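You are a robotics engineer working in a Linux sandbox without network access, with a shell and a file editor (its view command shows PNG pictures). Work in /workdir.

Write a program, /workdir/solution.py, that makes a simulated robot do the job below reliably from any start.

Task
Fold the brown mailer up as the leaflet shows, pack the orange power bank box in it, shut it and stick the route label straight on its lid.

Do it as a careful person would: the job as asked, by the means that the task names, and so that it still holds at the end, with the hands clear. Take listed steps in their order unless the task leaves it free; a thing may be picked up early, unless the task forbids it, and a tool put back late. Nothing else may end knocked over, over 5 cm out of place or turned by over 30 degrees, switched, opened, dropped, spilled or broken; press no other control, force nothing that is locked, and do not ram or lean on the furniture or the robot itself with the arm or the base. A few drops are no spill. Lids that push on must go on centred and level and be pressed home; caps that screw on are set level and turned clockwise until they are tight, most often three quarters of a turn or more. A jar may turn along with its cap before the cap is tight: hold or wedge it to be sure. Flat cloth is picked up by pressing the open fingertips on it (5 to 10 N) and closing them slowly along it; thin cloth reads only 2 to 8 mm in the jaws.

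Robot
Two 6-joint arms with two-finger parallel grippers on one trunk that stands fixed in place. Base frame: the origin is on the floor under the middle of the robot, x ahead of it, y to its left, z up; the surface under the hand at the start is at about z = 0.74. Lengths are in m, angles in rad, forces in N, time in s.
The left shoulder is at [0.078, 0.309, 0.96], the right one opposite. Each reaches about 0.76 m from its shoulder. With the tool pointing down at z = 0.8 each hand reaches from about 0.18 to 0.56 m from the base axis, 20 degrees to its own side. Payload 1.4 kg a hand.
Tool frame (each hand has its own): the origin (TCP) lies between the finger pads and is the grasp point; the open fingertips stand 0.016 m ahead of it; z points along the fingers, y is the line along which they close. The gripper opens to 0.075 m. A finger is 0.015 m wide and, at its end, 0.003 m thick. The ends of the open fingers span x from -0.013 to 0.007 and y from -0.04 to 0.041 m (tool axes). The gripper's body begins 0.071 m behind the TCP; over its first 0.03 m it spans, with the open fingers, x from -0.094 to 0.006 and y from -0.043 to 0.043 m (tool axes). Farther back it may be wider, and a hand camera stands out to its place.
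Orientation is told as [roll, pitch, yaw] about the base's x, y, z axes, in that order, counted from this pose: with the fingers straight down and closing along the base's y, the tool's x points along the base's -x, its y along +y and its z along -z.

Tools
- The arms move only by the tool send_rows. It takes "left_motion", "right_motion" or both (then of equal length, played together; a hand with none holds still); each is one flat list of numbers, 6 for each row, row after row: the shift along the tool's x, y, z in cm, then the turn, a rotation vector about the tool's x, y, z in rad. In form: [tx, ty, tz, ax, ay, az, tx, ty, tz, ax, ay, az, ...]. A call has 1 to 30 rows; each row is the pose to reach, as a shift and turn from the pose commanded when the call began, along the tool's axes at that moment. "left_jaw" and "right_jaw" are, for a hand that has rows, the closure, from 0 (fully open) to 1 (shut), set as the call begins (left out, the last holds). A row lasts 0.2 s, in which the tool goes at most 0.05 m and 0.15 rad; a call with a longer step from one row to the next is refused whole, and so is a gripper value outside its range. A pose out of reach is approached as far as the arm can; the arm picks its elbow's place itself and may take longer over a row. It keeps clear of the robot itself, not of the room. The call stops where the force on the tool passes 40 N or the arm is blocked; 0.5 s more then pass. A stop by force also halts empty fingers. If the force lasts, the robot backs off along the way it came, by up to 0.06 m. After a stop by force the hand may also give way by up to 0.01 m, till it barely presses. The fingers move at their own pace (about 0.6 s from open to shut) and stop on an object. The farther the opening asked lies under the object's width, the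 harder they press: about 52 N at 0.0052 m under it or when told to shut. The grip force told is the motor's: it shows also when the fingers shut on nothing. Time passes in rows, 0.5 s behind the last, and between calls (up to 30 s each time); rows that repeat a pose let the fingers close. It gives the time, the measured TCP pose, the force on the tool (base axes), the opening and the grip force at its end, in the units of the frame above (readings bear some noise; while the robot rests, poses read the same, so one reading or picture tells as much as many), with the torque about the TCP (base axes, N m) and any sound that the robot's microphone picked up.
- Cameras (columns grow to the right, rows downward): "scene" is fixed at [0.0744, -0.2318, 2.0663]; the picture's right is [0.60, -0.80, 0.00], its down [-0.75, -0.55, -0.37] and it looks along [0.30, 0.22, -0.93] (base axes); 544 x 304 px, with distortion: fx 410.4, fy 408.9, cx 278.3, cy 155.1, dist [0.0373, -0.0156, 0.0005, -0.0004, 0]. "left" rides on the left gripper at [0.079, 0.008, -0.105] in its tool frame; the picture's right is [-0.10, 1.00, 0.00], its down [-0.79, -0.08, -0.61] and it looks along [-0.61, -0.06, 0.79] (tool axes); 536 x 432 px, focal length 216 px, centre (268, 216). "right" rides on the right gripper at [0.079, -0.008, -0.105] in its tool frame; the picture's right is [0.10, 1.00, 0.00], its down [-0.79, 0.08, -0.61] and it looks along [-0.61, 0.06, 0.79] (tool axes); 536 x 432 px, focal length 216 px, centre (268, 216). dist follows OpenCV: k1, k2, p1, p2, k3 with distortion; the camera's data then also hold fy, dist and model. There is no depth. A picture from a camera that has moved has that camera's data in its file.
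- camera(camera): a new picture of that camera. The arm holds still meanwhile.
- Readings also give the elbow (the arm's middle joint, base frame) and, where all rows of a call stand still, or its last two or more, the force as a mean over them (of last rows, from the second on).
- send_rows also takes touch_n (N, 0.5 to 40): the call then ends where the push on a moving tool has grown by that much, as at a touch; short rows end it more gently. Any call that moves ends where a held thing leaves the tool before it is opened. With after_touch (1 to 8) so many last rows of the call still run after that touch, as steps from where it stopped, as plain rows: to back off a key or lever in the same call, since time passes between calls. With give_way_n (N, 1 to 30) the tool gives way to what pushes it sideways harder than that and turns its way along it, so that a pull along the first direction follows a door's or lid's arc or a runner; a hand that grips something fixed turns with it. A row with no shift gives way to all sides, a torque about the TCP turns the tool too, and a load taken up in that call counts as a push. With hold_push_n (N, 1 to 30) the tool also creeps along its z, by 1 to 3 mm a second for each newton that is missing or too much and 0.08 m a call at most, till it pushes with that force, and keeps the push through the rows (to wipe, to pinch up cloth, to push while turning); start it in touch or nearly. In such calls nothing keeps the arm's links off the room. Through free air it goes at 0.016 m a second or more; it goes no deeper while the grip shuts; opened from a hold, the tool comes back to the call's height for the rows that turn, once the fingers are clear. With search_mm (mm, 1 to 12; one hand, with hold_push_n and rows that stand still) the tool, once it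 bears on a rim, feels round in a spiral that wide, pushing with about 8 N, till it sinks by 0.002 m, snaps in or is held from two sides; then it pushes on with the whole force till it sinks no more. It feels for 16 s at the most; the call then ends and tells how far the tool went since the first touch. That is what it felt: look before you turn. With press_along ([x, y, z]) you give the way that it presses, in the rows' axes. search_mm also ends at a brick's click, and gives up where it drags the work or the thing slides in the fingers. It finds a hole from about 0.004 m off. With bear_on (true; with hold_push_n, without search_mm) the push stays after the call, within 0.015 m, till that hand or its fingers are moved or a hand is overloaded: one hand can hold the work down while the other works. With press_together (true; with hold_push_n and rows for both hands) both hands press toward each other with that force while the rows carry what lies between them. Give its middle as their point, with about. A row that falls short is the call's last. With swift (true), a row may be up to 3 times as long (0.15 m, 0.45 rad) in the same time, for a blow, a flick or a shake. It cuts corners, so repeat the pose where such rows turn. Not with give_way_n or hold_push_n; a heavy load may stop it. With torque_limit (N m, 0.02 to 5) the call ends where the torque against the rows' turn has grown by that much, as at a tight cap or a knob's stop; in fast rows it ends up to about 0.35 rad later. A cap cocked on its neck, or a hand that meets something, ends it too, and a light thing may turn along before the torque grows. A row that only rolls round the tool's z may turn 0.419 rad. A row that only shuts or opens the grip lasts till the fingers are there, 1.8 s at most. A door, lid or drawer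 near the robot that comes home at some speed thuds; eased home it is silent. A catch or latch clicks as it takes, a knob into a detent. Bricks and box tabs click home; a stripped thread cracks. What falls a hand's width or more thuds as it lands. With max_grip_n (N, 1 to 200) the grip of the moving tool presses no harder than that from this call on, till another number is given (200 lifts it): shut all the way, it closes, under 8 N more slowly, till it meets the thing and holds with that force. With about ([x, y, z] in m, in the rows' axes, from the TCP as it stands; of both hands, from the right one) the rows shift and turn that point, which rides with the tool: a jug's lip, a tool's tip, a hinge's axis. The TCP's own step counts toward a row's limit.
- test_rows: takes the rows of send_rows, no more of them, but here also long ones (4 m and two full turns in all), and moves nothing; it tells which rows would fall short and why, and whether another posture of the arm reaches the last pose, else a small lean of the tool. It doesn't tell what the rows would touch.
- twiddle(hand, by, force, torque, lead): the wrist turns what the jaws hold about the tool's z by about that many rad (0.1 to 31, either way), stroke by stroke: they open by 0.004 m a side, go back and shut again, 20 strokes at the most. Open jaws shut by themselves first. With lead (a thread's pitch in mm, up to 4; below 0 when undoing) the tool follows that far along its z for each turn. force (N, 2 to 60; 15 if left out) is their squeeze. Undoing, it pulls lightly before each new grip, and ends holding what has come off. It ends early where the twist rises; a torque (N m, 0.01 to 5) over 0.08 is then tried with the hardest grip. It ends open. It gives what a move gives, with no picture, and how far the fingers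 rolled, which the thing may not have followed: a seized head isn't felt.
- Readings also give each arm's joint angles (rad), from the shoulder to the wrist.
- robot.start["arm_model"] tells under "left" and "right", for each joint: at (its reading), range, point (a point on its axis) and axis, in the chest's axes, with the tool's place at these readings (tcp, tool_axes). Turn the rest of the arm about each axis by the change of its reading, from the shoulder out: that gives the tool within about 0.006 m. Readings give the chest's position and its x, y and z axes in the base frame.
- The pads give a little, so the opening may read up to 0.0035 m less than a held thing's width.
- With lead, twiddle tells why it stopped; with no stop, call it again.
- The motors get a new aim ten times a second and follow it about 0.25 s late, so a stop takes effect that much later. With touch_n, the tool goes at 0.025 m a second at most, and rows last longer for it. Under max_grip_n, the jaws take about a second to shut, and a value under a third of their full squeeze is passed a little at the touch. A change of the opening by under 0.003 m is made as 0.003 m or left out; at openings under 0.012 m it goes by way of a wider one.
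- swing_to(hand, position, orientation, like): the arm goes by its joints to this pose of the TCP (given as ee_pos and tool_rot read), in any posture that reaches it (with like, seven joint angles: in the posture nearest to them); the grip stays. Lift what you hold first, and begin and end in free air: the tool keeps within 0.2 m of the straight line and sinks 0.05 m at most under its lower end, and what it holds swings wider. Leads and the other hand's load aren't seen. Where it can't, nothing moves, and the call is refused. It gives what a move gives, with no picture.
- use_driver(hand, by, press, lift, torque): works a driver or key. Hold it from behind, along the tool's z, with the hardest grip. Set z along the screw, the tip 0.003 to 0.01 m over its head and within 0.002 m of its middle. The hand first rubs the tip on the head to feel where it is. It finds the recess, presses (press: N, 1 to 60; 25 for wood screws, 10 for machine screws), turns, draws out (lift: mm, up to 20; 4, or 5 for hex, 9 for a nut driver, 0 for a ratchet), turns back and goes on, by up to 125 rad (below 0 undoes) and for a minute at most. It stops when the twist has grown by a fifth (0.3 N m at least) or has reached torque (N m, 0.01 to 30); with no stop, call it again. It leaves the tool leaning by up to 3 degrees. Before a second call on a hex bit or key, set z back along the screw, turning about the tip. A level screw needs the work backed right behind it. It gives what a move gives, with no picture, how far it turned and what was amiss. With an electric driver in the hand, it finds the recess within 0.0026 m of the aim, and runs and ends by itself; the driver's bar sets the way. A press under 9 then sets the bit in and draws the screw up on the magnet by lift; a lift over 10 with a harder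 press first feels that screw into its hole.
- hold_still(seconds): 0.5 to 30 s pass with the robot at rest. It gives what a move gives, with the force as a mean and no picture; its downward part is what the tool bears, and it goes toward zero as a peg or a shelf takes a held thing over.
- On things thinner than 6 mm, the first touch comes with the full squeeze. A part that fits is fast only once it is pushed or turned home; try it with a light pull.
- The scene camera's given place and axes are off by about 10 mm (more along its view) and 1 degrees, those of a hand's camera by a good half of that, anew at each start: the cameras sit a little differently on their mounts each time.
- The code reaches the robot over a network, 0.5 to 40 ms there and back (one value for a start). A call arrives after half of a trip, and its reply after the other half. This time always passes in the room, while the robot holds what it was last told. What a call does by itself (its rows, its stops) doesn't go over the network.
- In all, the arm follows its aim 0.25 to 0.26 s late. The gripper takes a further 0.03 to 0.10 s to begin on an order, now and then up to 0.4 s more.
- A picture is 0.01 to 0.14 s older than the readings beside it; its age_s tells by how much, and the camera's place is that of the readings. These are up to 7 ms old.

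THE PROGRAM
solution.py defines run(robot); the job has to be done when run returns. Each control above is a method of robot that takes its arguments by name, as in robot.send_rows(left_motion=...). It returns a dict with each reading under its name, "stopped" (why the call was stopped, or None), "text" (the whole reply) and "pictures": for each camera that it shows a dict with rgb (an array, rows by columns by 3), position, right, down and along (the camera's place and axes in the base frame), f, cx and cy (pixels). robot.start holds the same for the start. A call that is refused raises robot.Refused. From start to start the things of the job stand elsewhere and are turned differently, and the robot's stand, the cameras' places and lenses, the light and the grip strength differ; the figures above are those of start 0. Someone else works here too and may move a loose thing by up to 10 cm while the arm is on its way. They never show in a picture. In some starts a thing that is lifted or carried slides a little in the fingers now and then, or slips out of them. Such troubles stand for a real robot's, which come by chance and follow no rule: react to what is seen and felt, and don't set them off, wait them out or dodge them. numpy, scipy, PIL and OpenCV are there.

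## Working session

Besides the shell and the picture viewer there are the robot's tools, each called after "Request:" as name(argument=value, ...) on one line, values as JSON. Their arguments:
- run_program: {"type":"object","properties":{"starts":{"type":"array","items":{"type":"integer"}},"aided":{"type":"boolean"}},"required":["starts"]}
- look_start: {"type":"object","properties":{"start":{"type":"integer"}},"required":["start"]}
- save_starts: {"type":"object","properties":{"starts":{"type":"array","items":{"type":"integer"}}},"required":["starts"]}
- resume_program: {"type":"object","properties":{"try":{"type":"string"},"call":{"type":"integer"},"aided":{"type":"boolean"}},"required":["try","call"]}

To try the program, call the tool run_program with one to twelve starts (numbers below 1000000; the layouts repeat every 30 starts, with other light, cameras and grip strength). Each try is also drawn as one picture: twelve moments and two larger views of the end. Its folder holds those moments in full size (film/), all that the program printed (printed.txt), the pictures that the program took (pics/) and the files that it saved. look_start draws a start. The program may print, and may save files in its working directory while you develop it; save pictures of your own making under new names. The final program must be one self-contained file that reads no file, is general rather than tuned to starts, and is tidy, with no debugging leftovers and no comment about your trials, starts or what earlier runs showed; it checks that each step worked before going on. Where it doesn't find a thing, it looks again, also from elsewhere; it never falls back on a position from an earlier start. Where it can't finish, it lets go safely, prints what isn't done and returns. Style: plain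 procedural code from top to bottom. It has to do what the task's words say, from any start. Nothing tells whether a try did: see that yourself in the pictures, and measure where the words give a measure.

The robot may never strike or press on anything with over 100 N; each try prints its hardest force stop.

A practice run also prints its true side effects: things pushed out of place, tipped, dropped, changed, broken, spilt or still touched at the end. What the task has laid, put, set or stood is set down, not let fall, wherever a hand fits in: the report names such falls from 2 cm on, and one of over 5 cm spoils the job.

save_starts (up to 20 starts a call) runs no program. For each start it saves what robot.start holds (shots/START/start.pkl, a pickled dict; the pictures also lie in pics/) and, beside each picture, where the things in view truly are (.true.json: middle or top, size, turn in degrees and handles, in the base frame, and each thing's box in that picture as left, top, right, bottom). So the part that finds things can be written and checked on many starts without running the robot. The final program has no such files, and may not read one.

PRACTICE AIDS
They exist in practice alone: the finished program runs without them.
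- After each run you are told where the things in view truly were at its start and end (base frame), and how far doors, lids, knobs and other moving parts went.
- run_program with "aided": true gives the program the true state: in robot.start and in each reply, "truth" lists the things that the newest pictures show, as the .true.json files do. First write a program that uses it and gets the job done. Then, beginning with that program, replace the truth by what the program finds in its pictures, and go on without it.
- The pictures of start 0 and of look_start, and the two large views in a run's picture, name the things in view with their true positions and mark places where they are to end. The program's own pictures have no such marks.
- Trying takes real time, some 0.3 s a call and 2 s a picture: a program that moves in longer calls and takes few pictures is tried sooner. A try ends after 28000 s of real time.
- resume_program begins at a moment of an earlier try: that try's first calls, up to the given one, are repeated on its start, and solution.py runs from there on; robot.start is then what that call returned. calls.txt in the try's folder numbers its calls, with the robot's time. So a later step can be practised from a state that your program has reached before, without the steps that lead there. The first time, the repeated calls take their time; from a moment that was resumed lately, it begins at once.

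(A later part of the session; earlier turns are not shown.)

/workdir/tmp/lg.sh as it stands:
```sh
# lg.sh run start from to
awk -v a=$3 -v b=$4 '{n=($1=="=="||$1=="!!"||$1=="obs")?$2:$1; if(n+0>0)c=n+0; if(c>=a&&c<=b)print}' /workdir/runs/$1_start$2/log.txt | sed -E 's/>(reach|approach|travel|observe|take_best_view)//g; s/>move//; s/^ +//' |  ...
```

Request:
run_program(starts=[5,39,45,50,21,38], aided=true)

```text
start 5: the program ran to its end; ended at 1277 s after 736 calls; force stops 0; side effects: none; picture: runs/097_start5/film.png
truly, at the start (base frame, m): brown mailer middle [0.264, -0.049, 0.741], turned -88.0 degrees; orange power bank box middle [0.305, 0.244, 0.755], turned -157.0 degrees; brown mailer inside top [0.268, -0.049, 0.743], turned -88.0 degrees; route label middle [0.375, -0.413, 0.815], turned -69.0 degrees; label feeder middle [0.417, -0.396, 0.777], turned -69.0 degrees; brown mailer right inner wall middle [0.27, -0.232, 0.741], turned to -0.0 degrees (shut 90.0, open 0.0); brown mailer right back ear middle [0.347, -0.154, 0.741], turned to 0.0 degrees (shut 90.0, open 0.0); brown mailer right wall top middle [0.269, -0.2, 0.741], turned to -0.0 degrees (shut 90.0, open 0.0); brown mailer right lid wing middle [0.428, -0.142, 0.741], turned to 0.0 degrees (shut 90.0, open 0.0); brown mailer right outer wall middle [0.268, -0.167, 0.741], turned to -0.0 degrees (shut 90.0, open 0.0); brown mailer left outer wall middle [0.26, 0.069, 0.741], turned to -0.0 degrees (shut 90.0, open 0.0); brown mailer left wall top middle [0.259, 0.102, 0.741], turned to -0.0 degrees (shut 90.0, open 0.0); brown mailer left front ear middle [0.181, 0.056, 0.741], turned to -0.0 degrees (shut 90.0, open 0.0); brown mailer left back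 ear middle [0.34, 0.061, 0.741], turned to 0.0 degrees (shut 90.0, open 0.0); brown mailer front wall middle [0.183, -0.052, 0.741], turned to 0.0 degrees (shut 90.0, open 0.0); brown mailer back wall middle [0.345, -0.047, 0.741], turned to -0.0 degrees (shut 90.0, open 0.0)
truly, at the end (base frame, m): route label middle [0.284, -0.083, 0.8], turned 8.0 degrees; label feeder middle [0.417, -0.396, 0.777], turned -69.0 degrees; brown mailer front wall middle [0.272, -0.138, 0.771], turned to 89.1 degrees (shut 90.0, open 0.0); brown mailer tuck flap middle [0.271, -0.135, 0.77], turned to 88.2 degrees (shut 90.0, open 0.0); brown mailer left wall top middle [0.181, -0.098, 0.801], turned to 84.3 degrees (shut 90.0, open 0.0)
truly, parts that move: brown mailer right inner wall turns from 90 (shut) to 0 (open) degrees: -0 at the start, -0 to 110 on the way, 97.8 at the end; brown mailer right back ear turns from 90 (shut) to 0 (open) degrees: 0 at the start, -78.9 to 153.6 on the way, 89.5 at the end; brown mailer right wall top turns from 90 (shut) to 0 (open) degrees: -0 at the start, -0.1 to 99.1 on the way, 81.5 at the end; brown mailer right lid wing turns from 90 (shut) to 0 (open) degrees: 0 at the start, 0 to 153 on the way, 89.7 at the end; brown mailer right outer wall turns from 90 (shut) to 0 (open) degrees: -0 at the start, -0 to 90.5 on the way, 89.6 at the end; brown mailer left outer wall turns from 90 (shut) to 0 (open) degrees: -0 at the start, -0 to 90.4 on the way, 89.6 at the end; brown mailer left wall top turns from 90 (shut) to 0 (open) degrees: -0 at the start, -0 to 99.3 on the way, 84.3 at the end; brown mailer left front ear turns from 90 (shut) to 0 (open) degrees: -0 at the start, -8.9 to 157.1 on the way, 89.4 at the end
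731 The label lies 5 mm and 0 degrees off its place.
731 Done.

start 39: the program ran to its end; ended at 1224 s after 725 calls; force stops 3, the hardest at 43 N; side effects: none; picture: runs/097_start39/film.png
truly, at the start (base frame, m): brown mailer middle [0.39, 0.214, 0.741], turned -70.0 degrees; orange power bank box middle [0.408, 0.486, 0.755], turned 107.0 degrees; brown mailer inside top [0.394, 0.215, 0.743], turned -70.0 degrees; route label middle [0.472, -0.212, 0.815], turned -76.0 degrees; label feeder middle [0.517, -0.2, 0.777], turned -76.0 degrees; brown mailer left inner wall middle [0.326, 0.385, 0.741], turned to -0.0 degrees (shut 90.0, open 0.0); brown mailer left wall top middle [0.338, 0.355, 0.741], turned to -0.0 degrees (shut 90.0, open 0.0); brown mailer left front ear middle [0.278, 0.287, 0.741], turned to -0.0 degrees (shut 90.0, open 0.0); brown mailer left outer wall middle [0.349, 0.325, 0.741], turned to -0.0 degrees (shut 90.0, open 0.0); brown mailer left back ear middle [0.427, 0.342, 0.741], turned to 0.0 degrees (shut 90.0, open 0.0); brown mailer front wall middle [0.314, 0.186, 0.741], turned to 0.0 degrees (shut 90.0, open 0.0); brown mailer left lid wing middle [0.506, 0.362, 0.741], turned to 0.0 degrees (shut 90.0, open 0.0)
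truly, at the end (base frame, m): route label middle [0.317, 0.058, 0.8], turned -39.0 degrees; brown mailer left wall top middle [0.237, 0.127, 0.801], turned to 82.9 degrees (shut 90.0, open 0.0); brown mailer left outer wall middle [0.235, 0.13, 0.771], turned to 89.6 degrees (shut 90.0, open 0.0); brown mailer left inner wall middle [0.24, 0.125, 0.773], turned to 96.4 degrees (shut 90.0, open 0.0); brown mailer left lid wing middle [0.244, 0.123, 0.777], turned to 90.6 degrees (shut 90.0, open 0.0)
truly, parts that move: brown mailer left inner wall turns from 90 (shut) to 0 (open) degrees: -0 at the start, -0 to 110.5 on the way, 96.4 at the end; brown mailer left wall top turns from 90 (shut) to 0 (open) degrees: -0 at the start, -0 to 99.6 on the way, 82.9 at the end; brown mailer left front ear turns from 90 (shut) to 0 (open) degrees: -0 at the start, -6.7 to 162.8 on the way, 89.4 at the end; brown mailer left outer wall turns from 90 (shut) to 0 (open) degrees: -0 at the start, -0 to 90.4 on the way, 89.6 at the end; brown mailer left back ear turns from 90 (shut) to 0 (open) degrees: 0 at the start, -78.9 to 155.7 on the way, 89.5 at the end; brown mailer front wall turns from 90 (shut) to 0 (open) degrees: 0 at the start, 0 to 139.7 on the way, 89.1 at the end; brown mailer left lid wing turns from 90 (shut) to 0 (open) degrees: 0 at the start, 0 to 154.9 on the way, 90.6 at the end; brown mailer back wall turns from 90 (shut) to 0 (open) degrees: -0 at the start, -0.1 to 161.6 on the way, 91.3 at the end
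122 carry_by_front went wrong: stopped in row 4 (left hand): the force on the tool passed its limit at 40 N (the readings are from after the stop); the commanded pose is now the measured one
231 fold_back went wrong: stopped in row 1 (left hand): the force on the tool passed its limit at 43 N (the readings are from after the stop); the commanded pose is now the measured one
265 fold_back went wrong: stopped in row 1 (left hand): the force on the tool passed its limit at 42 N (the readings are from after the stop); the commanded pose is now the measured one
501 pack_bank went wrong: stopped in row 4 (left hand): the held thing left the tool; the commanded pose is now the measured one
549 fold_wing went wrong: the arm fell short of a pose
720 The label lies 2 mm and 1 degrees off its place.
720 Done.

start 45: the program ran to its end; ended at 1340 s after 780 calls; force stops 7, the hardest at 45 N; side effects: none; picture: runs/097_start45/film.png
truly, at the start (base frame, m): brown mailer middle [0.533, 0.051, 0.741], turned 101.0 degrees; orange power bank box middle [0.46, 0.42, 0.755], turned -104.0 degrees; brown mailer inside top [0.529, 0.05, 0.743], turned 101.0 degrees; route label middle [0.678, -0.298, 0.815], turned -93.0 degrees; brown mailer right lid wing middle [0.357, 0.116, 0.741], turned to 0.0 degrees (shut 90.0, open 0.0); brown mailer right back ear middle [0.434, 0.141, 0.741], turned to 0.0 degrees (shut 90.0, open 0.0); brown mailer right inner wall middle [0.498, 0.23, 0.741], turned to -0.0 degrees (shut 90.0, open 0.0); brown mailer right wall top middle [0.504, 0.199, 0.741], turned to -0.0 degrees (shut 90.0, open 0.0); brown mailer right outer wall middle [0.51, 0.166, 0.741], turned to -0.0 degrees (shut 90.0, open 0.0);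 brown mailer lid middle [0.376, 0.02, 0.741], turned to -0.0 degrees (shut 90.0, open 0.0); brown mailer tuck flap middle [0.301, 0.005, 0.741], turned to -0.0 degrees (shut 90.0, open 0.0); brown mailer back wall middle [0.454, 0.035, 0.741], turned to -0.0 degrees (shut 90.0, open 0.0); brown mailer right front ear middle [0.591, 0.171, 0.741], turned to -0.0 degrees (shut 90.0, open 0.0); brown mailer left lid wing middle [0.395, -0.077, 0.741], turned to 0.0 degrees (shut 90.0, open 0.0); brown mailer front wall middle [0.612, 0.066, 0.741], turned to 0.0 degrees (shut 90.0, open 0.0); brown mailer left back ear middle [0.476, -0.07, 0.741], turned to 0.0 degrees (shut 90.0, open 0.0)
truly, at the end (base frame, m): brown mailer inside top [0.398, 0.197, 0.743], turned -80.0 degrees; route label middle [0.399, 0.175, 0.8], turned -80.0 degrees; brown mailer left wall top middle [0.38, 0.28, 0.801], turned to 82.4 degrees (shut 90.0, open 0.0); brown mailer left outer wall middle [0.379, 0.283, 0.771], turned to 89.6 degrees (shut 90.0, open 0.0); brown mailer left inner wall middle [0.38, 0.276, 0.773], turned to 96.8 degrees (shut 90.0, open 0.0); brown mailer left lid wing middle [0.383, 0.271, 0.777], turned to 93.7 degrees (shut 90.0, open 0.0); brown mailer front wall middle [0.343, 0.187, 0.771], turned to 89.2 degrees (shut 90.0, open 0.0); brown mailer lid middle [0.395, 0.196, 0.798], turned to 91.4 degrees (shut 90.0, open 0.0); brown mailer tuck flap middle [0.346, 0.188, 0.77], turned to 88.2 degrees (shut 90.0, open 0.0); brown mailer back wall middle [0.444, 0.205, 0.771], turned to 91.3 degrees (shut 90.0, open 0.0)
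truly, parts that move: brown mailer right lid wing turns from 90 (shut) to 0 (open) degrees: 0 at the start, -1.1 to 152 on the way, 89.5 at the end; brown mailer right back ear turns from 90 (shut) to 0 (open) degrees: 0 at the start, -73.7 to 155.1 on the way, 89.5 at the end; brown mailer right inner wall turns from 90 (shut) to 0 (open) degrees: -0 at the start, -0 to 109.7 on the way, 96.7 at the end; brown mailer right wall top turns from 90 (shut) to 0 (open) degrees: -0 at the start, -0.1 to 99.4 on the way, 82.5 at the end; brown mailer right outer wall turns from 90 (shut) to 0 (open) degrees: -0 at the start, -0 to 90.5 on the way, 89.6 at the end; brown mailer lid turns from 90 (shut) to 0 (open) degrees: -0 at the start, -48.2 to 91.5 on the way, 91.4 at the end; brown mailer tuck flap turns from 90 (shut) to 0 (open) degrees: -0 at the start, -5.2 to 117.5 on the way, 88.2 at the end; brown mailer back wall turns from 90 (shut) to 0 (open) degrees: -0 at the start, -1.2 to 159.6 on the way, 91.3 at the end
108 pinch_front went wrong: stopped in row 3 (left hand): the force on the tool passed its limit at 40 N (the readings are from after the stop); the commanded pose is now the measured one
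111 back_off went wrong: stopped in row 5 (left hand): the force on the tool passed its limit at 40 N (the readings are from after the stop); the commanded pose is now the measured one
116 back_off went wrong: stopped in row 5 (left hand): the force on the tool passed its limit at 40 N (the readings are from after the stop); the commanded pose is now the measured one
155 pinch_front went wrong: stopped in row 8 (left hand): the force on the tool passed its limit at 45 N (the readings are from after the stop); the commanded pose is now the measured one
158 back_off went wrong: stopped in row 5 (left hand): the force on the tool passed its limit at 40 N (the readings are from after the stop); the commanded pose is now the measured one
300 raise_back went wrong: stopped in row 16 (right hand): the force on the tool passed its limit at 40 N (the readings are from after the stop); the commanded pose is now the measured one
775 The label lies 2 mm and 0 degrees off its place.
775 Done.

start 50: the program ran to its end; ended at 1164 s after 674 calls; force stops 0; side effects: none; picture: runs/097_start50/film.png
truly, at the start (base frame, m): brown mailer middle [0.437, 0.27, 0.741], turned 131.0 degrees; orange power bank box middle [0.548, 0.511, 0.755], turned 50.0 degrees; brown mailer inside top [0.434, 0.267, 0.743], turned 131.0 degrees; route label middle [0.513, -0.206, 0.815], turned -59.0 degrees; brown mailer right back ear middle [0.306, 0.297, 0.741], turned to 0.0 degrees (shut 90.0, open 0.0); brown mailer right wall top middle [0.337, 0.383, 0.741], turned to -0.0 degrees (shut 90.0, open 0.0); brown mailer right inner wall middle [0.316, 0.407, 0.741], turned to -0.0 degrees (shut 90.0, open 0.0); brown mailer right lid wing middle [0.251,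 0.237, 0.741], turned to 0.0 degrees (shut 90.0, open 0.0); brown mailer right outer wall middle [0.359, 0.358, 0.741], turned to -0.0 degrees (shut 90.0, open 0.0); brown mailer back wall middle [0.376, 0.216, 0.741], turned to -0.0 degrees (shut 90.0, open 0.0); brown mailer lid middle [0.317, 0.163, 0.741], turned to -0.0 degrees (shut 90.0, open 0.0); brown mailer right front ear middle [0.426, 0.403, 0.741], turned to -0.0 degrees (shut 90.0, open 0.0); brown mailer tuck flap middle [0.26, 0.113, 0.741], turned to -0.0 degrees (shut 90.0, open 0.0); brown mailer front wall middle [0.498, 0.323, 0.741], turned to 0.0 degrees (shut 90.0, open 0.0); brown mailer left back ear middle [0.448, 0.136, 0.741], turned to 0.0 degrees (shut 90.0, open 0.0); brown mailer left lid wing middle [0.382, 0.089, 0.741], turned to 0.0 degrees (shut 90.0, open 0.0)
truly, at the end (base frame, m): route label middle [0.314, 0.059, 0.8], turned -39.0 degrees; brown mailer left wall top middle [0.236, 0.13, 0.801], turned to 81.9 degrees (shut 90.0, open 0.0); brown mailer left outer wall middle [0.234, 0.132, 0.771], turned to 89.6 degrees (shut 90.0, open 0.0); brown mailer left inner wall middle [0.239, 0.128, 0.773], turned to 97.4 degrees (shut 90.0, open 0.0); brown mailer left lid wing middle [0.243, 0.126, 0.777], turned to 90.1 degrees (shut 90.0, open 0.0)
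truly, parts that move: brown mailer right back ear turns from 90 (shut) to 0 (open) degrees: 0 at the start, -78.9 to 168.8 on the way, 89.5 at the end; brown mailer right wall top turns from 90 (shut) to 0 (open) degrees: -0 at the start, -0.1 to 99.1 on the way, 81.5 at the end; brown mailer right inner wall turns from 90 (shut) to 0 (open) degrees: -0 at the start, -0 to 110.3 on the way, 97.8 at the end; brown mailer right lid wing turns from 90 (shut) to 0 (open) degrees: 0 at the start, 0 to 155.9 on the way, 91.8 at the end; brown mailer right outer wall turns from 90 (shut) to 0 (open) degrees: -0 at the start, -0 to 90.5 on the way, 89.6 at the end; brown mailer back wall turns from 90 (shut) to 0 (open) degrees: -0 at the start, -2.2 to 161.5 on the way, 91.3 at the end; brown mailer lid turns from 90 (shut) to 0 (open) degrees: -0 at the start, -45.8 to 91.4 on the way, 91.4 at the end; brown mailer right front ear turns from 90 (shut) to 0 (open) degrees: -0 at the start, -8.2 to 161.4 on the way, 89.4 at the end
669 The label lies 4 mm and 0 degrees off its place.
669 Done.

start 21: the program ran to its end; ended at 1093 s after 624 calls; force stops 0; side effects: none; picture: runs/097_start21/film.png
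truly, at the start (base frame, m): brown mailer middle [0.292, 0.179, 0.741], turned -149.0 degrees; orange power bank box middle [0.415, 0.449, 0.755], turned 80.0 degrees; brown mailer inside top [0.294, 0.176, 0.743], turned -149.0 degrees; route label middle [0.489, -0.269, 0.815], turned -70.0 degrees; brown mailer left front ear middle [0.344, 0.303, 0.741], turned to -0.0 degrees (shut 90.0, open 0.0); brown mailer left outer wall middle [0.393, 0.24, 0.741], turned to -0.0 degrees (shut 90.0, open 0.0); brown mailer left wall top middle [0.422, 0.257, 0.741], turned to -0.0 degrees (shut 90.0, open 0.0); brown mailer left inner wall middle [0.449, 0.273, 0.741], turned to -0.0 degrees (shut 90.0, open 0.0); brown mailer front wall middle [0.251, 0.249, 0.741], turned to 0.0 degrees (shut 90.0, open 0.0); brown mailer left back ear middle [0.425, 0.166, 0.741], turned to 0.0 degrees (shut 90.0, open 0.0); brown mailer back wall middle [0.333, 0.11, 0.741], turned to -0.0 degrees (shut 90.0, open 0.0); brown mailer right front ear middle [0.159, 0.193, 0.741], turned to -0.0 degrees (shut 90.0, open 0.0); brown mailer left lid wing middle [0.459, 0.092, 0.741], turned to 0.0 degrees (shut 90.0, open 0.0); brown mailer right outer wall middle [0.191, 0.119, 0.741], turned to -0.0 degrees (shut 90.0, open 0.0); label feeder middle [0.532, -0.253, 0.777], turned -70.0 degrees; brown mailer lid middle [0.374, 0.042, 0.741], turned to -0.0 degrees (shut 90.0, open 0.0)
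truly, at the end (base frame, m): route label middle [0.44, 0.11, 0.8], turned -81.0 degrees; brown mailer left wall top middle [0.423, 0.213, 0.801], turned to 82.5 degrees (shut 90.0, open 0.0); brown mailer left outer wall middle [0.423, 0.217, 0.771], turned to 89.6 degrees (shut 90.0, open 0.0); brown mailer left inner wall middle [0.424, 0.21, 0.773], turned to 96.7 degrees (shut 90.0, open 0.0); brown mailer left lid wing middle [0.426, 0.205, 0.777], turned to 91.7 degrees (shut 90.0, open 0.0)
truly, parts that move: brown mailer left front ear turns from 90 (shut) to 0 (open) degrees: -0 at the start, -7 to 160.6 on the way, 89.4 at the end; brown mailer left outer wall turns from 90 (shut) to 0 (open) degrees: -0 at the start, -0 to 90.4 on the way, 89.6 at the end; brown mailer left wall top turns from 90 (shut) to 0 (open) degrees: -0 at the start, -0 to 99.5 on the way, 82.5 at the end; brown mailer left inner wall turns from 90 (shut) to 0 (open) degrees: -0 at the start, -0 to 109.7 on the way, 96.7 at the end; brown mailer front wall turns from 90 (shut) to 0 (open) degrees: 0 at the start, 0 to 139.9 on the way, 89.2 at the end; brown mailer left back ear turns from 90 (shut) to 0 (open) degrees: 0 at the start, -78.9 to 160.8 on the way, 89.5 at the end; brown mailer back wall turns from 90 (shut) to 0 (open) degrees: -0 at the start, -0.1 to 161.3 on the way, 91.2 at the end; brown mailer right front ear turns from 90 (shut) to 0 (open) degrees: -0 at the start, -7 to 162.2 on the way, 89.5 at the end
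201 raise_back went wrong: there is no room for the hand
519 fold_wing went wrong: the arm fell short of a pose
619 The label lies 1 mm and 1 degrees off its place.
619 Done.

start 38: the program ran to its end; ended at 1700 s after 1047 calls; force stops 2, the hardest at 42 N; side effects: none; picture: runs/097_start38/film.png
truly, at the start (base frame, m): brown mailer middle [0.344, 0.185, 0.741], turned -52.0 degrees; orange power bank box middle [0.317, 0.461, 0.755], turned 119.0 degrees; brown mailer inside top [0.347, 0.188, 0.743], turned -52.0 degrees; route label middle [0.382, -0.21, 0.815], turned -62.0 degrees; brown mailer left inner wall middle [0.23, 0.329, 0.741], turned to -0.0 degrees (shut 90.0, open 0.0); brown mailer left wall top middle [0.25, 0.303, 0.741], turned to -0.0 degrees (shut 90.0, open 0.0); brown mailer left outer wall middle [0.271, 0.278, 0.741], turned to -0.0 degrees (shut 90.0, open 0.0); brown mailer left back ear middle [0.34, 0.319, 0.741], turned to 0.0 degrees (shut 90.0, open 0.0); brown mailer left front ear middle [0.215, 0.22, 0.741], turned to -0.0 degrees (shut 90.0, open 0.0); brown mailer left lid wing middle [0.409, 0.362, 0.741], turned to 0.0 degrees (shut 90.0, open 0.0); label feeder middle [0.422, -0.189, 0.777], turned -62.0 degrees; brown mailer back wall middle [0.408, 0.235, 0.741], turned to -0.0 degrees (shut 90.0, open 0.0); brown mailer lid middle [0.47, 0.285, 0.741], turned to -0.0 degrees (shut 90.0, open 0.0); brown mailer front wall middle [0.281, 0.135, 0.741], turned to 0.0 degrees (shut 90.0, open 0.0); brown mailer tuck flap middle [0.529, 0.332, 0.741], turned to -0.0 degrees (shut 90.0, open 0.0); brown mailer right back ear middle [0.473, 0.15, 0.741], turned to 0.0 degrees (shut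 90.0, open 0.0)
truly, at the end (base frame, m): brown mailer middle [0.407, 0.2, 0.741], turned -85.0 degrees; orange power bank box middle [0.47, 0.546, 0.755], turned 119.0 degrees; brown mailer inside top [0.411, 0.201, 0.743], turned -85.0 degrees; route label middle [0.382, -0.21, 0.815], turned -62.0 degrees; brown mailer left wall top middle [0.4, 0.285, 0.801], turned to 86.3 degrees (shut 90.0, open 0.0); brown mailer left front ear middle [0.371, 0.283, 0.77], turned to 89.4 degrees (shut 90.0, open 0.0); brown mailer left lid wing middle [0.471, 0.305, 0.846], turned to 0.6 degrees (shut 90.0, open 0.0); brown mailer left outer wall middle [0.4, 0.289, 0.771], turned to 89.5 degrees (shut 90.0, open 0.0); brown mailer left inner wall middle [0.401, 0.282, 0.772], turned to 92.9 degrees (shut 90.0, open 0.0); brown mailer front wall middle [0.355, 0.196, 0.771], turned to 88.6 degrees (shut 90.0, open 0.0); brown mailer lid middle [0.479, 0.206, 0.845], turned to -26.8 degrees (shut 90.0, open 0.0); brown mailer tuck flap middle [0.513, 0.209, 0.913], turned to -1.0 degrees (shut 90.0, open 0.0); label feeder middle [0.422, -0.189, 0.777], turned -62.0 degrees
truly, parts that move: brown mailer left inner wall turns from 90 (shut) to 0 (open) degrees: -0 at the start, -0 to 110.2 on the way, 92.9 at the end; brown mailer left wall top turns from 90 (shut) to 0 (open) degrees: -0 at the start, -0 to 99.5 on the way, 86.3 at the end; brown mailer left outer wall turns from 90 (shut) to 0 (open) degrees: -0 at the start, -1.5 to 90.4 on the way, 89.5 at the end; brown mailer left back ear turns from 90 (shut) to 0 (open) degrees: 0 at the start, -78.9 to 154.8 on the way, 89.5 at the end; brown mailer left front ear turns from 90 (shut) to 0 (open) degrees: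 -0 at the start, -7.4 to 160.8 on the way, 89.4 at the end; brown mailer left lid wing turns from 90 (shut) to 0 (open) degrees: 0 at the start, 0 to 0.8 on the way, 0.6 at the end; brown mailer back wall turns from 90 (shut) to 0 (open) degrees: -0 at the start, -0 to 162 on the way, 91 at the end; brown mailer lid turns from 90 (shut) to 0 (open) degrees: -0 at the start, -51.5 to 1.1 on the way, -26.8 at the end
181 raise_back went wrong: the right hand cannot reach [362. 145. 830.]
379 roll_side went wrong: there is no room for the hand
545 roll_side went wrong: stopped in row 2 (right hand): the arm was blocked; the commanded pose is now the measured one
670 roll_side went wrong: stopped in row 2 (right hand): the arm was blocked; the commanded pose is now the measured one
734 roll_side went wrong: stopped in row 2 (right hand): the arm was blocked; the commanded pose is now the measured one
801 roll_side went wrong: stopped in row 2 (right hand): the arm was blocked; the commanded pose is now the measured one
832 roll_side went wrong: stopped in row 4 (right hand): the force on the tool passed its limit at 42 N (the readings are from after the stop); the commanded pose is now the measured one
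858 roll_side went wrong: stopped in row 4 (right hand): the force on the tool passed its limit at 40 N (the readings are from after the stop); the commanded pose is now the measured one
924 roll_side went wrong: stopped in row 2 (right hand): the arm was blocked; the commanded pose is now the measured one
972 roll_side went wrong: the arm fell short of a pose
1029 roll_side went wrong: the arm fell short of a pose
1043 Not done: a side wall is not rolled in
```

```bash
cd /workdir; for s in 5 39 45 50 21 38; do echo "--- $s"; grep '^==\|^!!' runs/097_start$s/log.txt | awk '{ if($1=="==") printf "%s:%s%s ",$2,$3,($4 ~ /\(/ ? $4 : ""); else printf "[!%s] ",$2 }' | sed 's/carry_by_/c_/g; s/pinch_front/pinch/g; s/fold_//g' | fold -w 250; echo; done
```

```text
--- 5
79:park_bank 90:shove_blank 96:shove_blank 102:pinch 115:pinch 128:c_front(390,40,0) 158:front 175:raise_back 202:back 231:c_front(410,100,-85) 246:c_front(410,100,-85) 260:ear 284:ear 300:nudge_back 307:roll_side 348:let_go 351:c_side(410,160,-92) 3
62:ear 378:ear 394:roll_side 444:c_side(425,110,-72) 449:let_go 452:pack_bank 470:wing 498:wing 528:shut_lid 552:shut_lid 576:shut_lid 601:shut_lid 625:shut_lid 649:shut_lid 673:shut_lid 697:stick_label 722:rub_label [!731] [!731] 
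--- 39
77:park_bank 88:pinch 102:pinch 116:c_front(410,140,0) [!122] 132:pinch 146:c_front(410,140,0) 174:front 189:raise_back 217:back [!231] 245:back [!265] 279:c_front(450,120,-65) 292:ear 317:ear 334:nudge_back 341:roll_side 388:let_go 391:c_side(410,20
0,-92) 402:ear 418:ear 434:roll_side 486:c_side(425,130,-82) 491:let_go 494:pack_bank [!501] 509:pack_bank 526:wing [!549] 563:wing 590:shut_lid 614:shut_lid 637:shut_lid 660:shut_lid 683:stick_label 711:rub_label [!720] [!720] 
--- 45
79:park_bank 90:shove_blank 96:shove_blank 103:pinch [!108] [!111] [!116] 128:pinch 142:shove_blank 148:pinch [!155] [!158] 168:shove_blank 176:pinch 190:pinch 204:pinch 216:c_front(450,60,0) 243:c_front(450,60,0) 271:front 286:raise_back [!300] 314:
back 352:raise_back 379:back 409:c_front(450,20,-85) 424:ear 448:ear 464:nudge_back 471:roll_side 514:let_go 517:c_side(450,200,-92) 529:ear 545:ear 561:roll_side 611:let_go 614:pack_bank 633:wing 660:wing 688:shut_lid 713:shut_lid 736:stick_label 76
6:rub_label [!775] [!775] 
--- 50
80:park_bank 91:pinch 103:pinch 117:pinch 129:c_front(390,60,0) 159:c_front(390,60,0) 185:front 200:raise_back 228:back 257:c_front(390,20,-95) 272:ear 296:ear 312:ear 328:nudge_back 335:roll_side 379:let_go 382:c_side(410,200,-92) 395:ear 411:ear 42
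7:roll_side 459:c_side(425,130,-82) 463:let_go 466:pack_bank 484:wing 511:wing 539:shut_lid 563:shut_lid 586:shut_lid 609:shut_lid 633:stick_label 660:rub_label [!669] [!669] 
--- 21
79:park_bank 90:pinch 104:pinch 118:pinch 131:c_front(370,140,10) 159:c_front(370,140,10) 186:front 201:raise_back [!201] 208:c_front(350,60,-30) 221:raise_back 248:back 277:c_front(410,40,-85) 292:ear 316:ear 332:nudge_back 339:roll_side 382:let_go 
385:c_side(410,200,-92) 399:ear 415:ear 431:roll_side 468:c_side(425,130,-82) 473:let_go 476:pack_bank 495:wing [!519] 532:wing 559:shut_lid 583:stick_label 609:rub_label [!619] [!619] 
--- 38
79:park_bank 90:pinch 103:pinch 117:c_front(390,180,0) 144:front 159:raise_back [!181] 193:back 222:c_front(490,100,-75) 237:ear 261:ear 277:ear 293:nudge_back 300:roll_side 332:let_go 335:c_side(450,160,-122) 346:ear 362:ear 379:roll_side [!379] 389
:c_side(410,220,-72) 399:roll_side 452:roll_side 508:roll_side [!545] 559:roll_side 619:ear 636:roll_side [!670] 684:roll_side [!734] 749:roll_side [!801] 816:c_side(450,160,-112) 826:roll_side [!832] 845:roll_side [!858] 871:c_side(410,220,-82) 881:
roll_side [!924] 939:roll_side [!972] 986:roll_side [!1029] [!1043] 
```

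View /workdir/runs/097_start39/film.png

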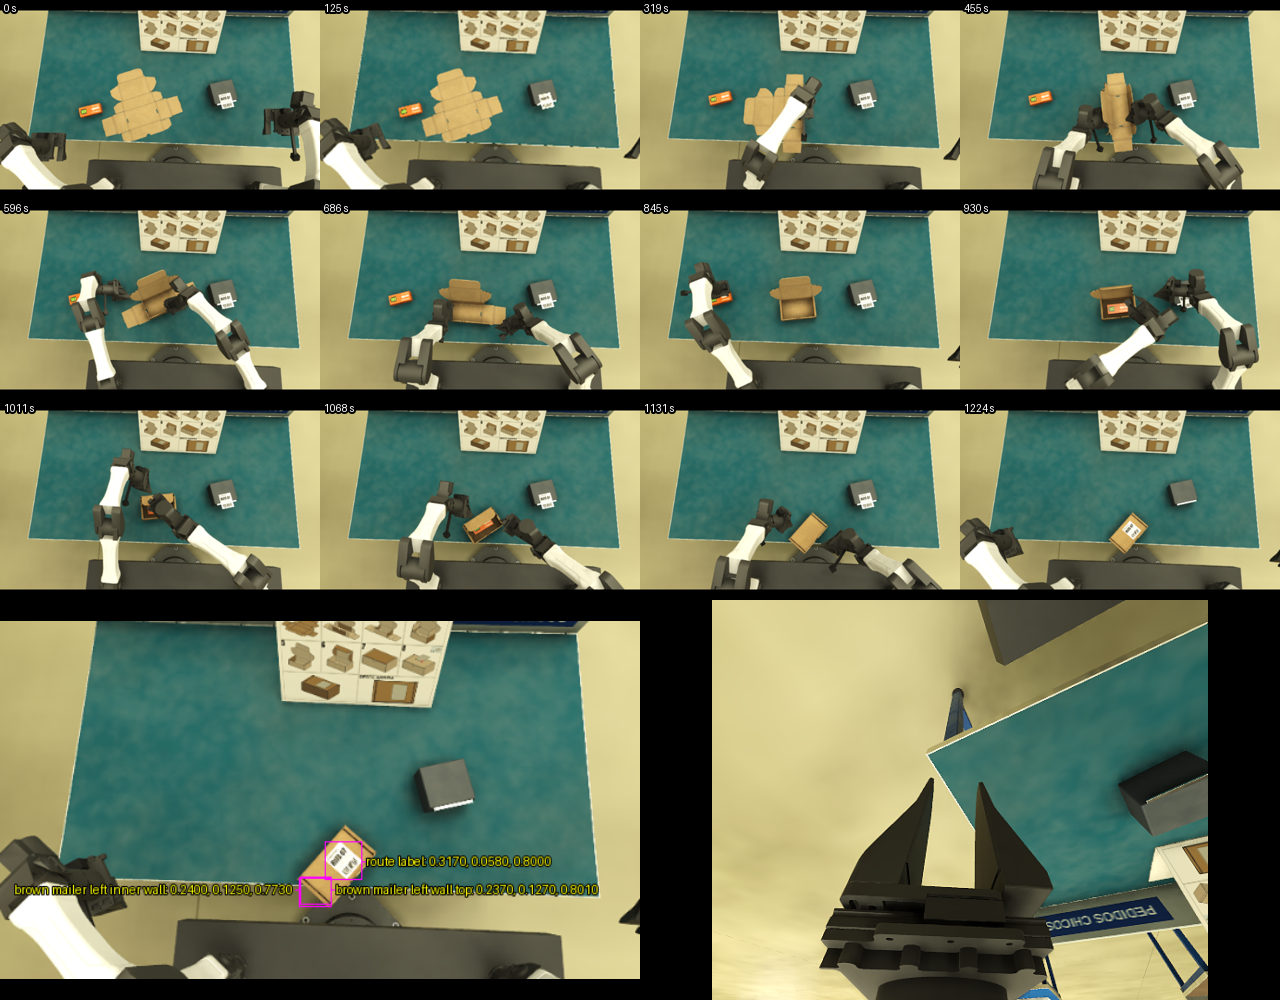

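```bash
cd /workdir; bash tmp/lg.sh 097 39 585 640 200 | sed 's/pack_and_shut:[0-9]*>//'; bash tmp/lg.sh 097 21 556 583 200 | sed 's/pack_and_shut:[0-9]*>//'
```

```text
585 fold_wing>release_tuck>set_jaws r(-31,12,161)e(-0,-3,-8)g24/0 li=4
586 fold_wing>release_tuck r(-14,-29,186)e(0,2,2)g24/0 
587 fold_wing l(-61,-9,198)e(-0,1,1)g0/43 
obs 590 slr err(1,0,-0) 
== 590 shut_lid at (429,127,-82) t=993 cpu=108
plan 17 bearing=168 rise=52 roll=8 bearing=-55 rise=34 roll=1
591 shut_lid>make_room>park r(590,-315,233)e(-1,0,-1)g24/0 
592 shut_lid l(-27,71,101)e(1,-1,-4)g0/43 
593 shut_lid r(-17,5,198)e(-6,6,-2)g0/38 
obs 596 slr err(0,-0,-0) 
597 shut_lid l(-28,67,99)e(-2,-2,-6)g0/42 r(-13,3,183)e(-1,1,-1)g0/38 
598 shut_lid>drive l(-29,52,103)e(4,1,-1)g0/43 r(-6,-35,141)e(-4,-7,-10)g0/38 li=8 tu=65 box(0,-6,0) bank(423,131,758,100,0)
599 shut_lid>drive l(-24,52,100)e(0,1,-1)g0/43 r(-7,-27,117)e(4,-5,-5)g0/38 box(-2,-11,4) bank(412,130,758,103,0)
600 shut_lid>drive l(-23,52,95)e(-5,0,-2)g0/43 r(-9,-12,106)e(6,-2,2)g0/39 box(-1,-11,2) bank(402,129,758,104,0)
601 shut_lid>drive l(-22,55,92)e(-4,0,-3)g0/43 r(-6,-1,102)e(9,-3,7)g0/38 li=4 box(0,-3,1) bank(399,128,758,105,0)
602 shut_lid>drive l(-21,57,90)e(-4,0,-4)g0/43 r(-10,4,99)e(8,1,8)g0/38 li=2 tu=64
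603 shut_lid>drive l(-21,57,90)e(-3,1,-4)g0/43 r(-10,1,95)e(6,0,5)g0/39 
604 shut_lid>drive l(-20,56,91)e(-0,1,0)g0/43 r(-7,2,86)e(10,-2,8)g0/38 box(-1,-3,1) bank(396,128,758,106,0)
605 shut_lid>drive l(-20,58,87)e(3,1,2)g0/43 r(-10,1,76)e(11,-0,9)g0/38 
606 shut_lid>drive l(-20,58,81)e(4,2,2)g0/43 r(-9,1,74)e(12,-1,7)g0/39 box(0,-3,1)
607 shut_lid l(-27,58,63)e(-0,9,-10)g0/43 r(-22,-30,91)e(-1,3,2)g0/38 box(-1,-8,2) bank(386,125,758,109,0)
608 shut_lid l(-34,59,35)e(-1,15,-27)g0/43 box(1,-4,1)
609 shut_lid>wait 
610 shut_lid l(-16,61,119)e(6,0,2)g0/43 bank(383,123,758,110,0)
611 shut_lid r(90,-12,154)e(1,2,2)g0/38 
obs 614 slr err(1,-0,-1) 
== 614 shut_lid at (381,119,-69) t=1037 cpu=110
plan 19 bearing=165 rise=50 roll=0 bearing=-55 rise=30 roll=-1
615 shut_lid l(-28,71,105)e(-1,-1,0)g0/43 
616 shut_lid r(-10,13,196)e(1,-1,-4)g0/38 
obs 619 slr err(-0,0,-0) 
620 shut_lid l(-29,71,105)e(-0,-0,-0)g0/43 r(-11,7,182)e(2,-0,-1)g0/38 
621 shut_lid>drive l(-30,51,104)e(4,3,1)g0/43 r(-9,-37,141)e(-4,-6,-11)g0/39 li=8 box(-0,-4,2) bank(380,123,758,111,0)
622 shut_lid>drive l(-26,51,100)e(2,1,-0)g0/43 r(-8,-30,118)e(4,-5,-4)g0/38 box(-0,-11,3) bank(370,120,758,114,0)
623 shut_lid>drive l(-24,52,95)e(-5,-0,-2)g0/43 r(-9,-12,109)e(7,-1,4)g0/38 box(-2,-13,3) bank(360,116,758,117,0)
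624 shut_lid>drive l(-24,53,90)e(-7,0,-4)g0/43 r(-12,-2,104)e(7,3,9)g0/38 li=6 box(-1,-3,1) bank(356,114,758,117,0)
625 shut_lid>drive l(-24,55,90)e(-6,1,-4)g0/43 r(-12,3,100)e(6,3,9)g0/38 li=4
626 shut_lid>drive l(-23,57,92)e(-4,1,-2)g0/44 r(-11,1,97)e(5,2,8)g0/39 box(-0,-2,1)
627 shut_lid>drive l(-21,54,91)e(-1,-1,0)g0/44 r(-10,-0,86)e(8,1,7)g0/38 
628 shut_lid>drive l(-21,56,83)e(2,1,-2)g0/43 r(-12,1,78)e(10,4,11)g0/38 
629 shut_lid>drive l(-22,55,78)e(2,2,-2)g0/43 r(-11,0,79)e(12,3,12)g0/39 box(1,-3,1) bank(352,112,758,119,0)
630 shut_lid l(-28,57,65)e(-2,9,-8)g0/44 r(-23,-30,93)e(0,4,4)g0/38 box(-1,-8,2) bank(346,109,758,121,0)
631 shut_lid l(-36,58,41)e(-6,17,-22)g0/43 box(-0,-4,1)
632 shut_lid>wait bank(343,108,758,122,0)
633 shut_lid l(-20,59,119)e(4,3,1)g0/43 
634 shut_lid r(74,-30,155)e(2,0,3)g0/38 
obs 637 slr err(-0,-0,0) 
== 637 shut_lid at (338,101,-55) t=1068 cpu=112
plan 21 bearing=157 rise=50 roll=15 bearing=-55 rise=30 roll=-19
638 shut_lid l(-31,68,105)e(-2,-1,-0)g0/42 
639 shut_lid r(-10,13,201)e(3,-1,1)g0/38 
556 fold_wing l(-65,27,266)e(-0,-2,1)g0/39 
obs 559 slr err(-0,-3,0) 
== 559 shut_lid at (435,130,-81) t=958 cpu=120
plan 22 bearing=168 rise=50 roll=1 bearing=-46 rise=30 roll=-32
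560 shut_lid>make_room>park r(586,-333,233)e(1,-1,-1)g24/0 
561 shut_lid l(-27,63,101)e(-5,-4,-5)g0/39 
562 shut_lid r(-16,3,200)e(-5,3,1)g0/36 
obs 565 slr err(1,-2,-0) 
566 shut_lid l(-28,65,102)e(-3,-2,-3)g0/39 r(-11,1,185)e(-1,-0,1)g0/36 
567 shut_lid>drive l(-27,41,104)e(0,-1,0)g0/39 r(-9,-38,146)e(-1,-3,-6)g0/36 li=19 tu=82
568 shut_lid>drive l(-28,34,102)e(2,-0,1)g0/39 r(-9,-45,124)e(4,-2,2)g0/36 li=27 tu=94
569 shut_lid>drive l(-29,30,98)e(4,1,2)g0/39 r(-9,-45,105)e(4,-3,-0)g0/35 li=34 tu=104
570 shut_lid>drive l(-28,27,96)e(3,-0,1)g0/39 r(-9,-45,92)e(-0,-4,-3)g0/36 li=40 tu=109
571 shut_lid>drive l(-30,17,91)e(-6,0,-3)g0/39 r(-15,-40,92)e(-1,2,0)g0/35 li=51 tu=113 wi+=88
572 shut_lid>drive l(-29,18,93)e(-4,-0,-1)g0/40 r(-14,-39,97)e(1,2,7)g0/36 li=47
573 shut_lid>drive l(-30,16,89)e(-3,1,-2)g0/39 r(-15,-40,85)e(3,3,6)g0/36 li=55 tu=116
574 shut_lid>drive l(-30,13,85)e(-1,1,-0)g0/40 r(-15,-43,73)e(3,4,6)g0/36 li=60
575 shut_lid>drive l(-30,12,82)e(1,1,3)g0/39 r(-15,-49,67)e(0,3,1)g0/36 li=63 tu=107
576 shut_lid l(-30,8,72)e(4,2,-0)g0/39 r(-17,-82,88)e(-3,3,-1)g0/36 li=76 tu=101
577 shut_lid l(-30,8,60)e(8,2,-2)g0/39 li=91 tu=88
578 shut_lid>wait 
579 shut_lid l(-27,6,120)e(7,-1,3)g0/40 
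580 shut_lid r(98,-47,152)e(3,-3,2)g0/36 
obs 583 slr err(-0,-3,-0) li91/88
== 583 stick_label at (435,130,-80) t=1001 cpu=122
plan 12 _=30 bearing=-25 side=-1 bearing=150 rise=70 roll=0
```

```bash
cd /workdir; grep '^==' runs/092_start7/log.txt runs/093_start12/log.txt | grep shut; n=$(grep '^==' runs/093_start12/log.txt | grep shut_lid | head -1 | cut -d' ' -f2); bash tmp/lg.sh 093 12 $((n-2)) $((n+25)) 200 | sed 's/pack_and_shut:[0-9]*>//'
```

```text
runs/092_start7/log.txt:== 488 shut_lid at (419,116,-93) t=851 cpu=0
runs/093_start12/log.txt:== 648 shut_lid at (442,124,-83) t=1132 cpu=129
obs 648 slr err(1,-1,1) wi-89/82
== 648 shut_lid at (442,124,-83) t=1132 cpu=129
plan 20 bearing=171 rise=51 roll=5 bearing=-50 rise=45 roll=-33
649 shut_lid l(-32,62,102)e(-4,2,-5)g0/38 
650 shut_lid r(-11,1,199)e(-1,-0,0)g0/38 
obs 653 slr err(1,-1,1) 
654 shut_lid l(-30,67,108)e(0,-0,2)g0/39 r(-9,-4,180)e(-1,-2,-3)g0/39 tu=62
655 shut_lid>drive l(-30,42,104)e(1,1,0)g0/39 r(-9,-34,148)e(2,-2,-3)g0/39 li=20 tu=80
656 shut_lid>drive l(-30,35,100)e(2,1,-1)g0/38 r(-9,-43,125)e(5,-1,4)g0/38 li=30 tu=91
657 shut_lid>drive l(-29,30,98)e(3,0,2)g0/39 r(-8,-42,107)e(5,-2,2)g0/38 li=36 tu=103
658 shut_lid>drive l(-30,26,95)e(2,1,-1)g0/39 r(-7,-43,93)e(-0,-3,-3)g0/38 li=43 tu=108
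659 shut_lid>drive l(-29,24,94)e(-0,-0,-1)g0/39 r(-9,-40,89)e(-1,-2,-2)g0/38 li=46 tu=112
660 shut_lid>drive l(-30,19,93)e(-4,0,-1)g0/38 r(-13,-40,90)e(-1,3,0)g0/38 li=50
661 shut_lid>drive l(-30,16,91)e(-3,1,1)g0/39 r(-13,-41,83)e(1,2,5)g0/38 li=54
662 shut_lid>drive l(-30,12,85)e(-3,0,-0)g0/38 r(-14,-43,70)e(1,3,4)g0/38 li=62 tu=115
663 shut_lid>drive l(-31,12,81)e(-0,2,2)g0/38 r(-13,-49,65)e(-1,3,-1)g0/38 li=66 tu=105
664 shut_lid l(-31,8,71)e(3,2,-2)g0/38 r(-10,-80,88)e(-2,-0,-1)g0/38 li=80 tu=98
665 shut_lid l(-31,8,60)e(7,3,-2)g0/38 li=91 tu=88 wi+=89
666 shut_lid>wait 
667 shut_lid l(-28,7,122)e(7,-1,5)g0/38 
668 shut_lid l(-117,-9,100)e(-1,4,-4)g0/39 
obs 671 slr err(-2,-0,0) tu88/84
== 671 stick_label at (442,127,-84) t=1166 cpu=131
plan 16 _=30 bearing=-26 side=-1 bearing=151 rise=70 roll=-21
672 label_lid:2561>stick_label r(554,-43,148)e(-3,-6,0)g24/0 
```

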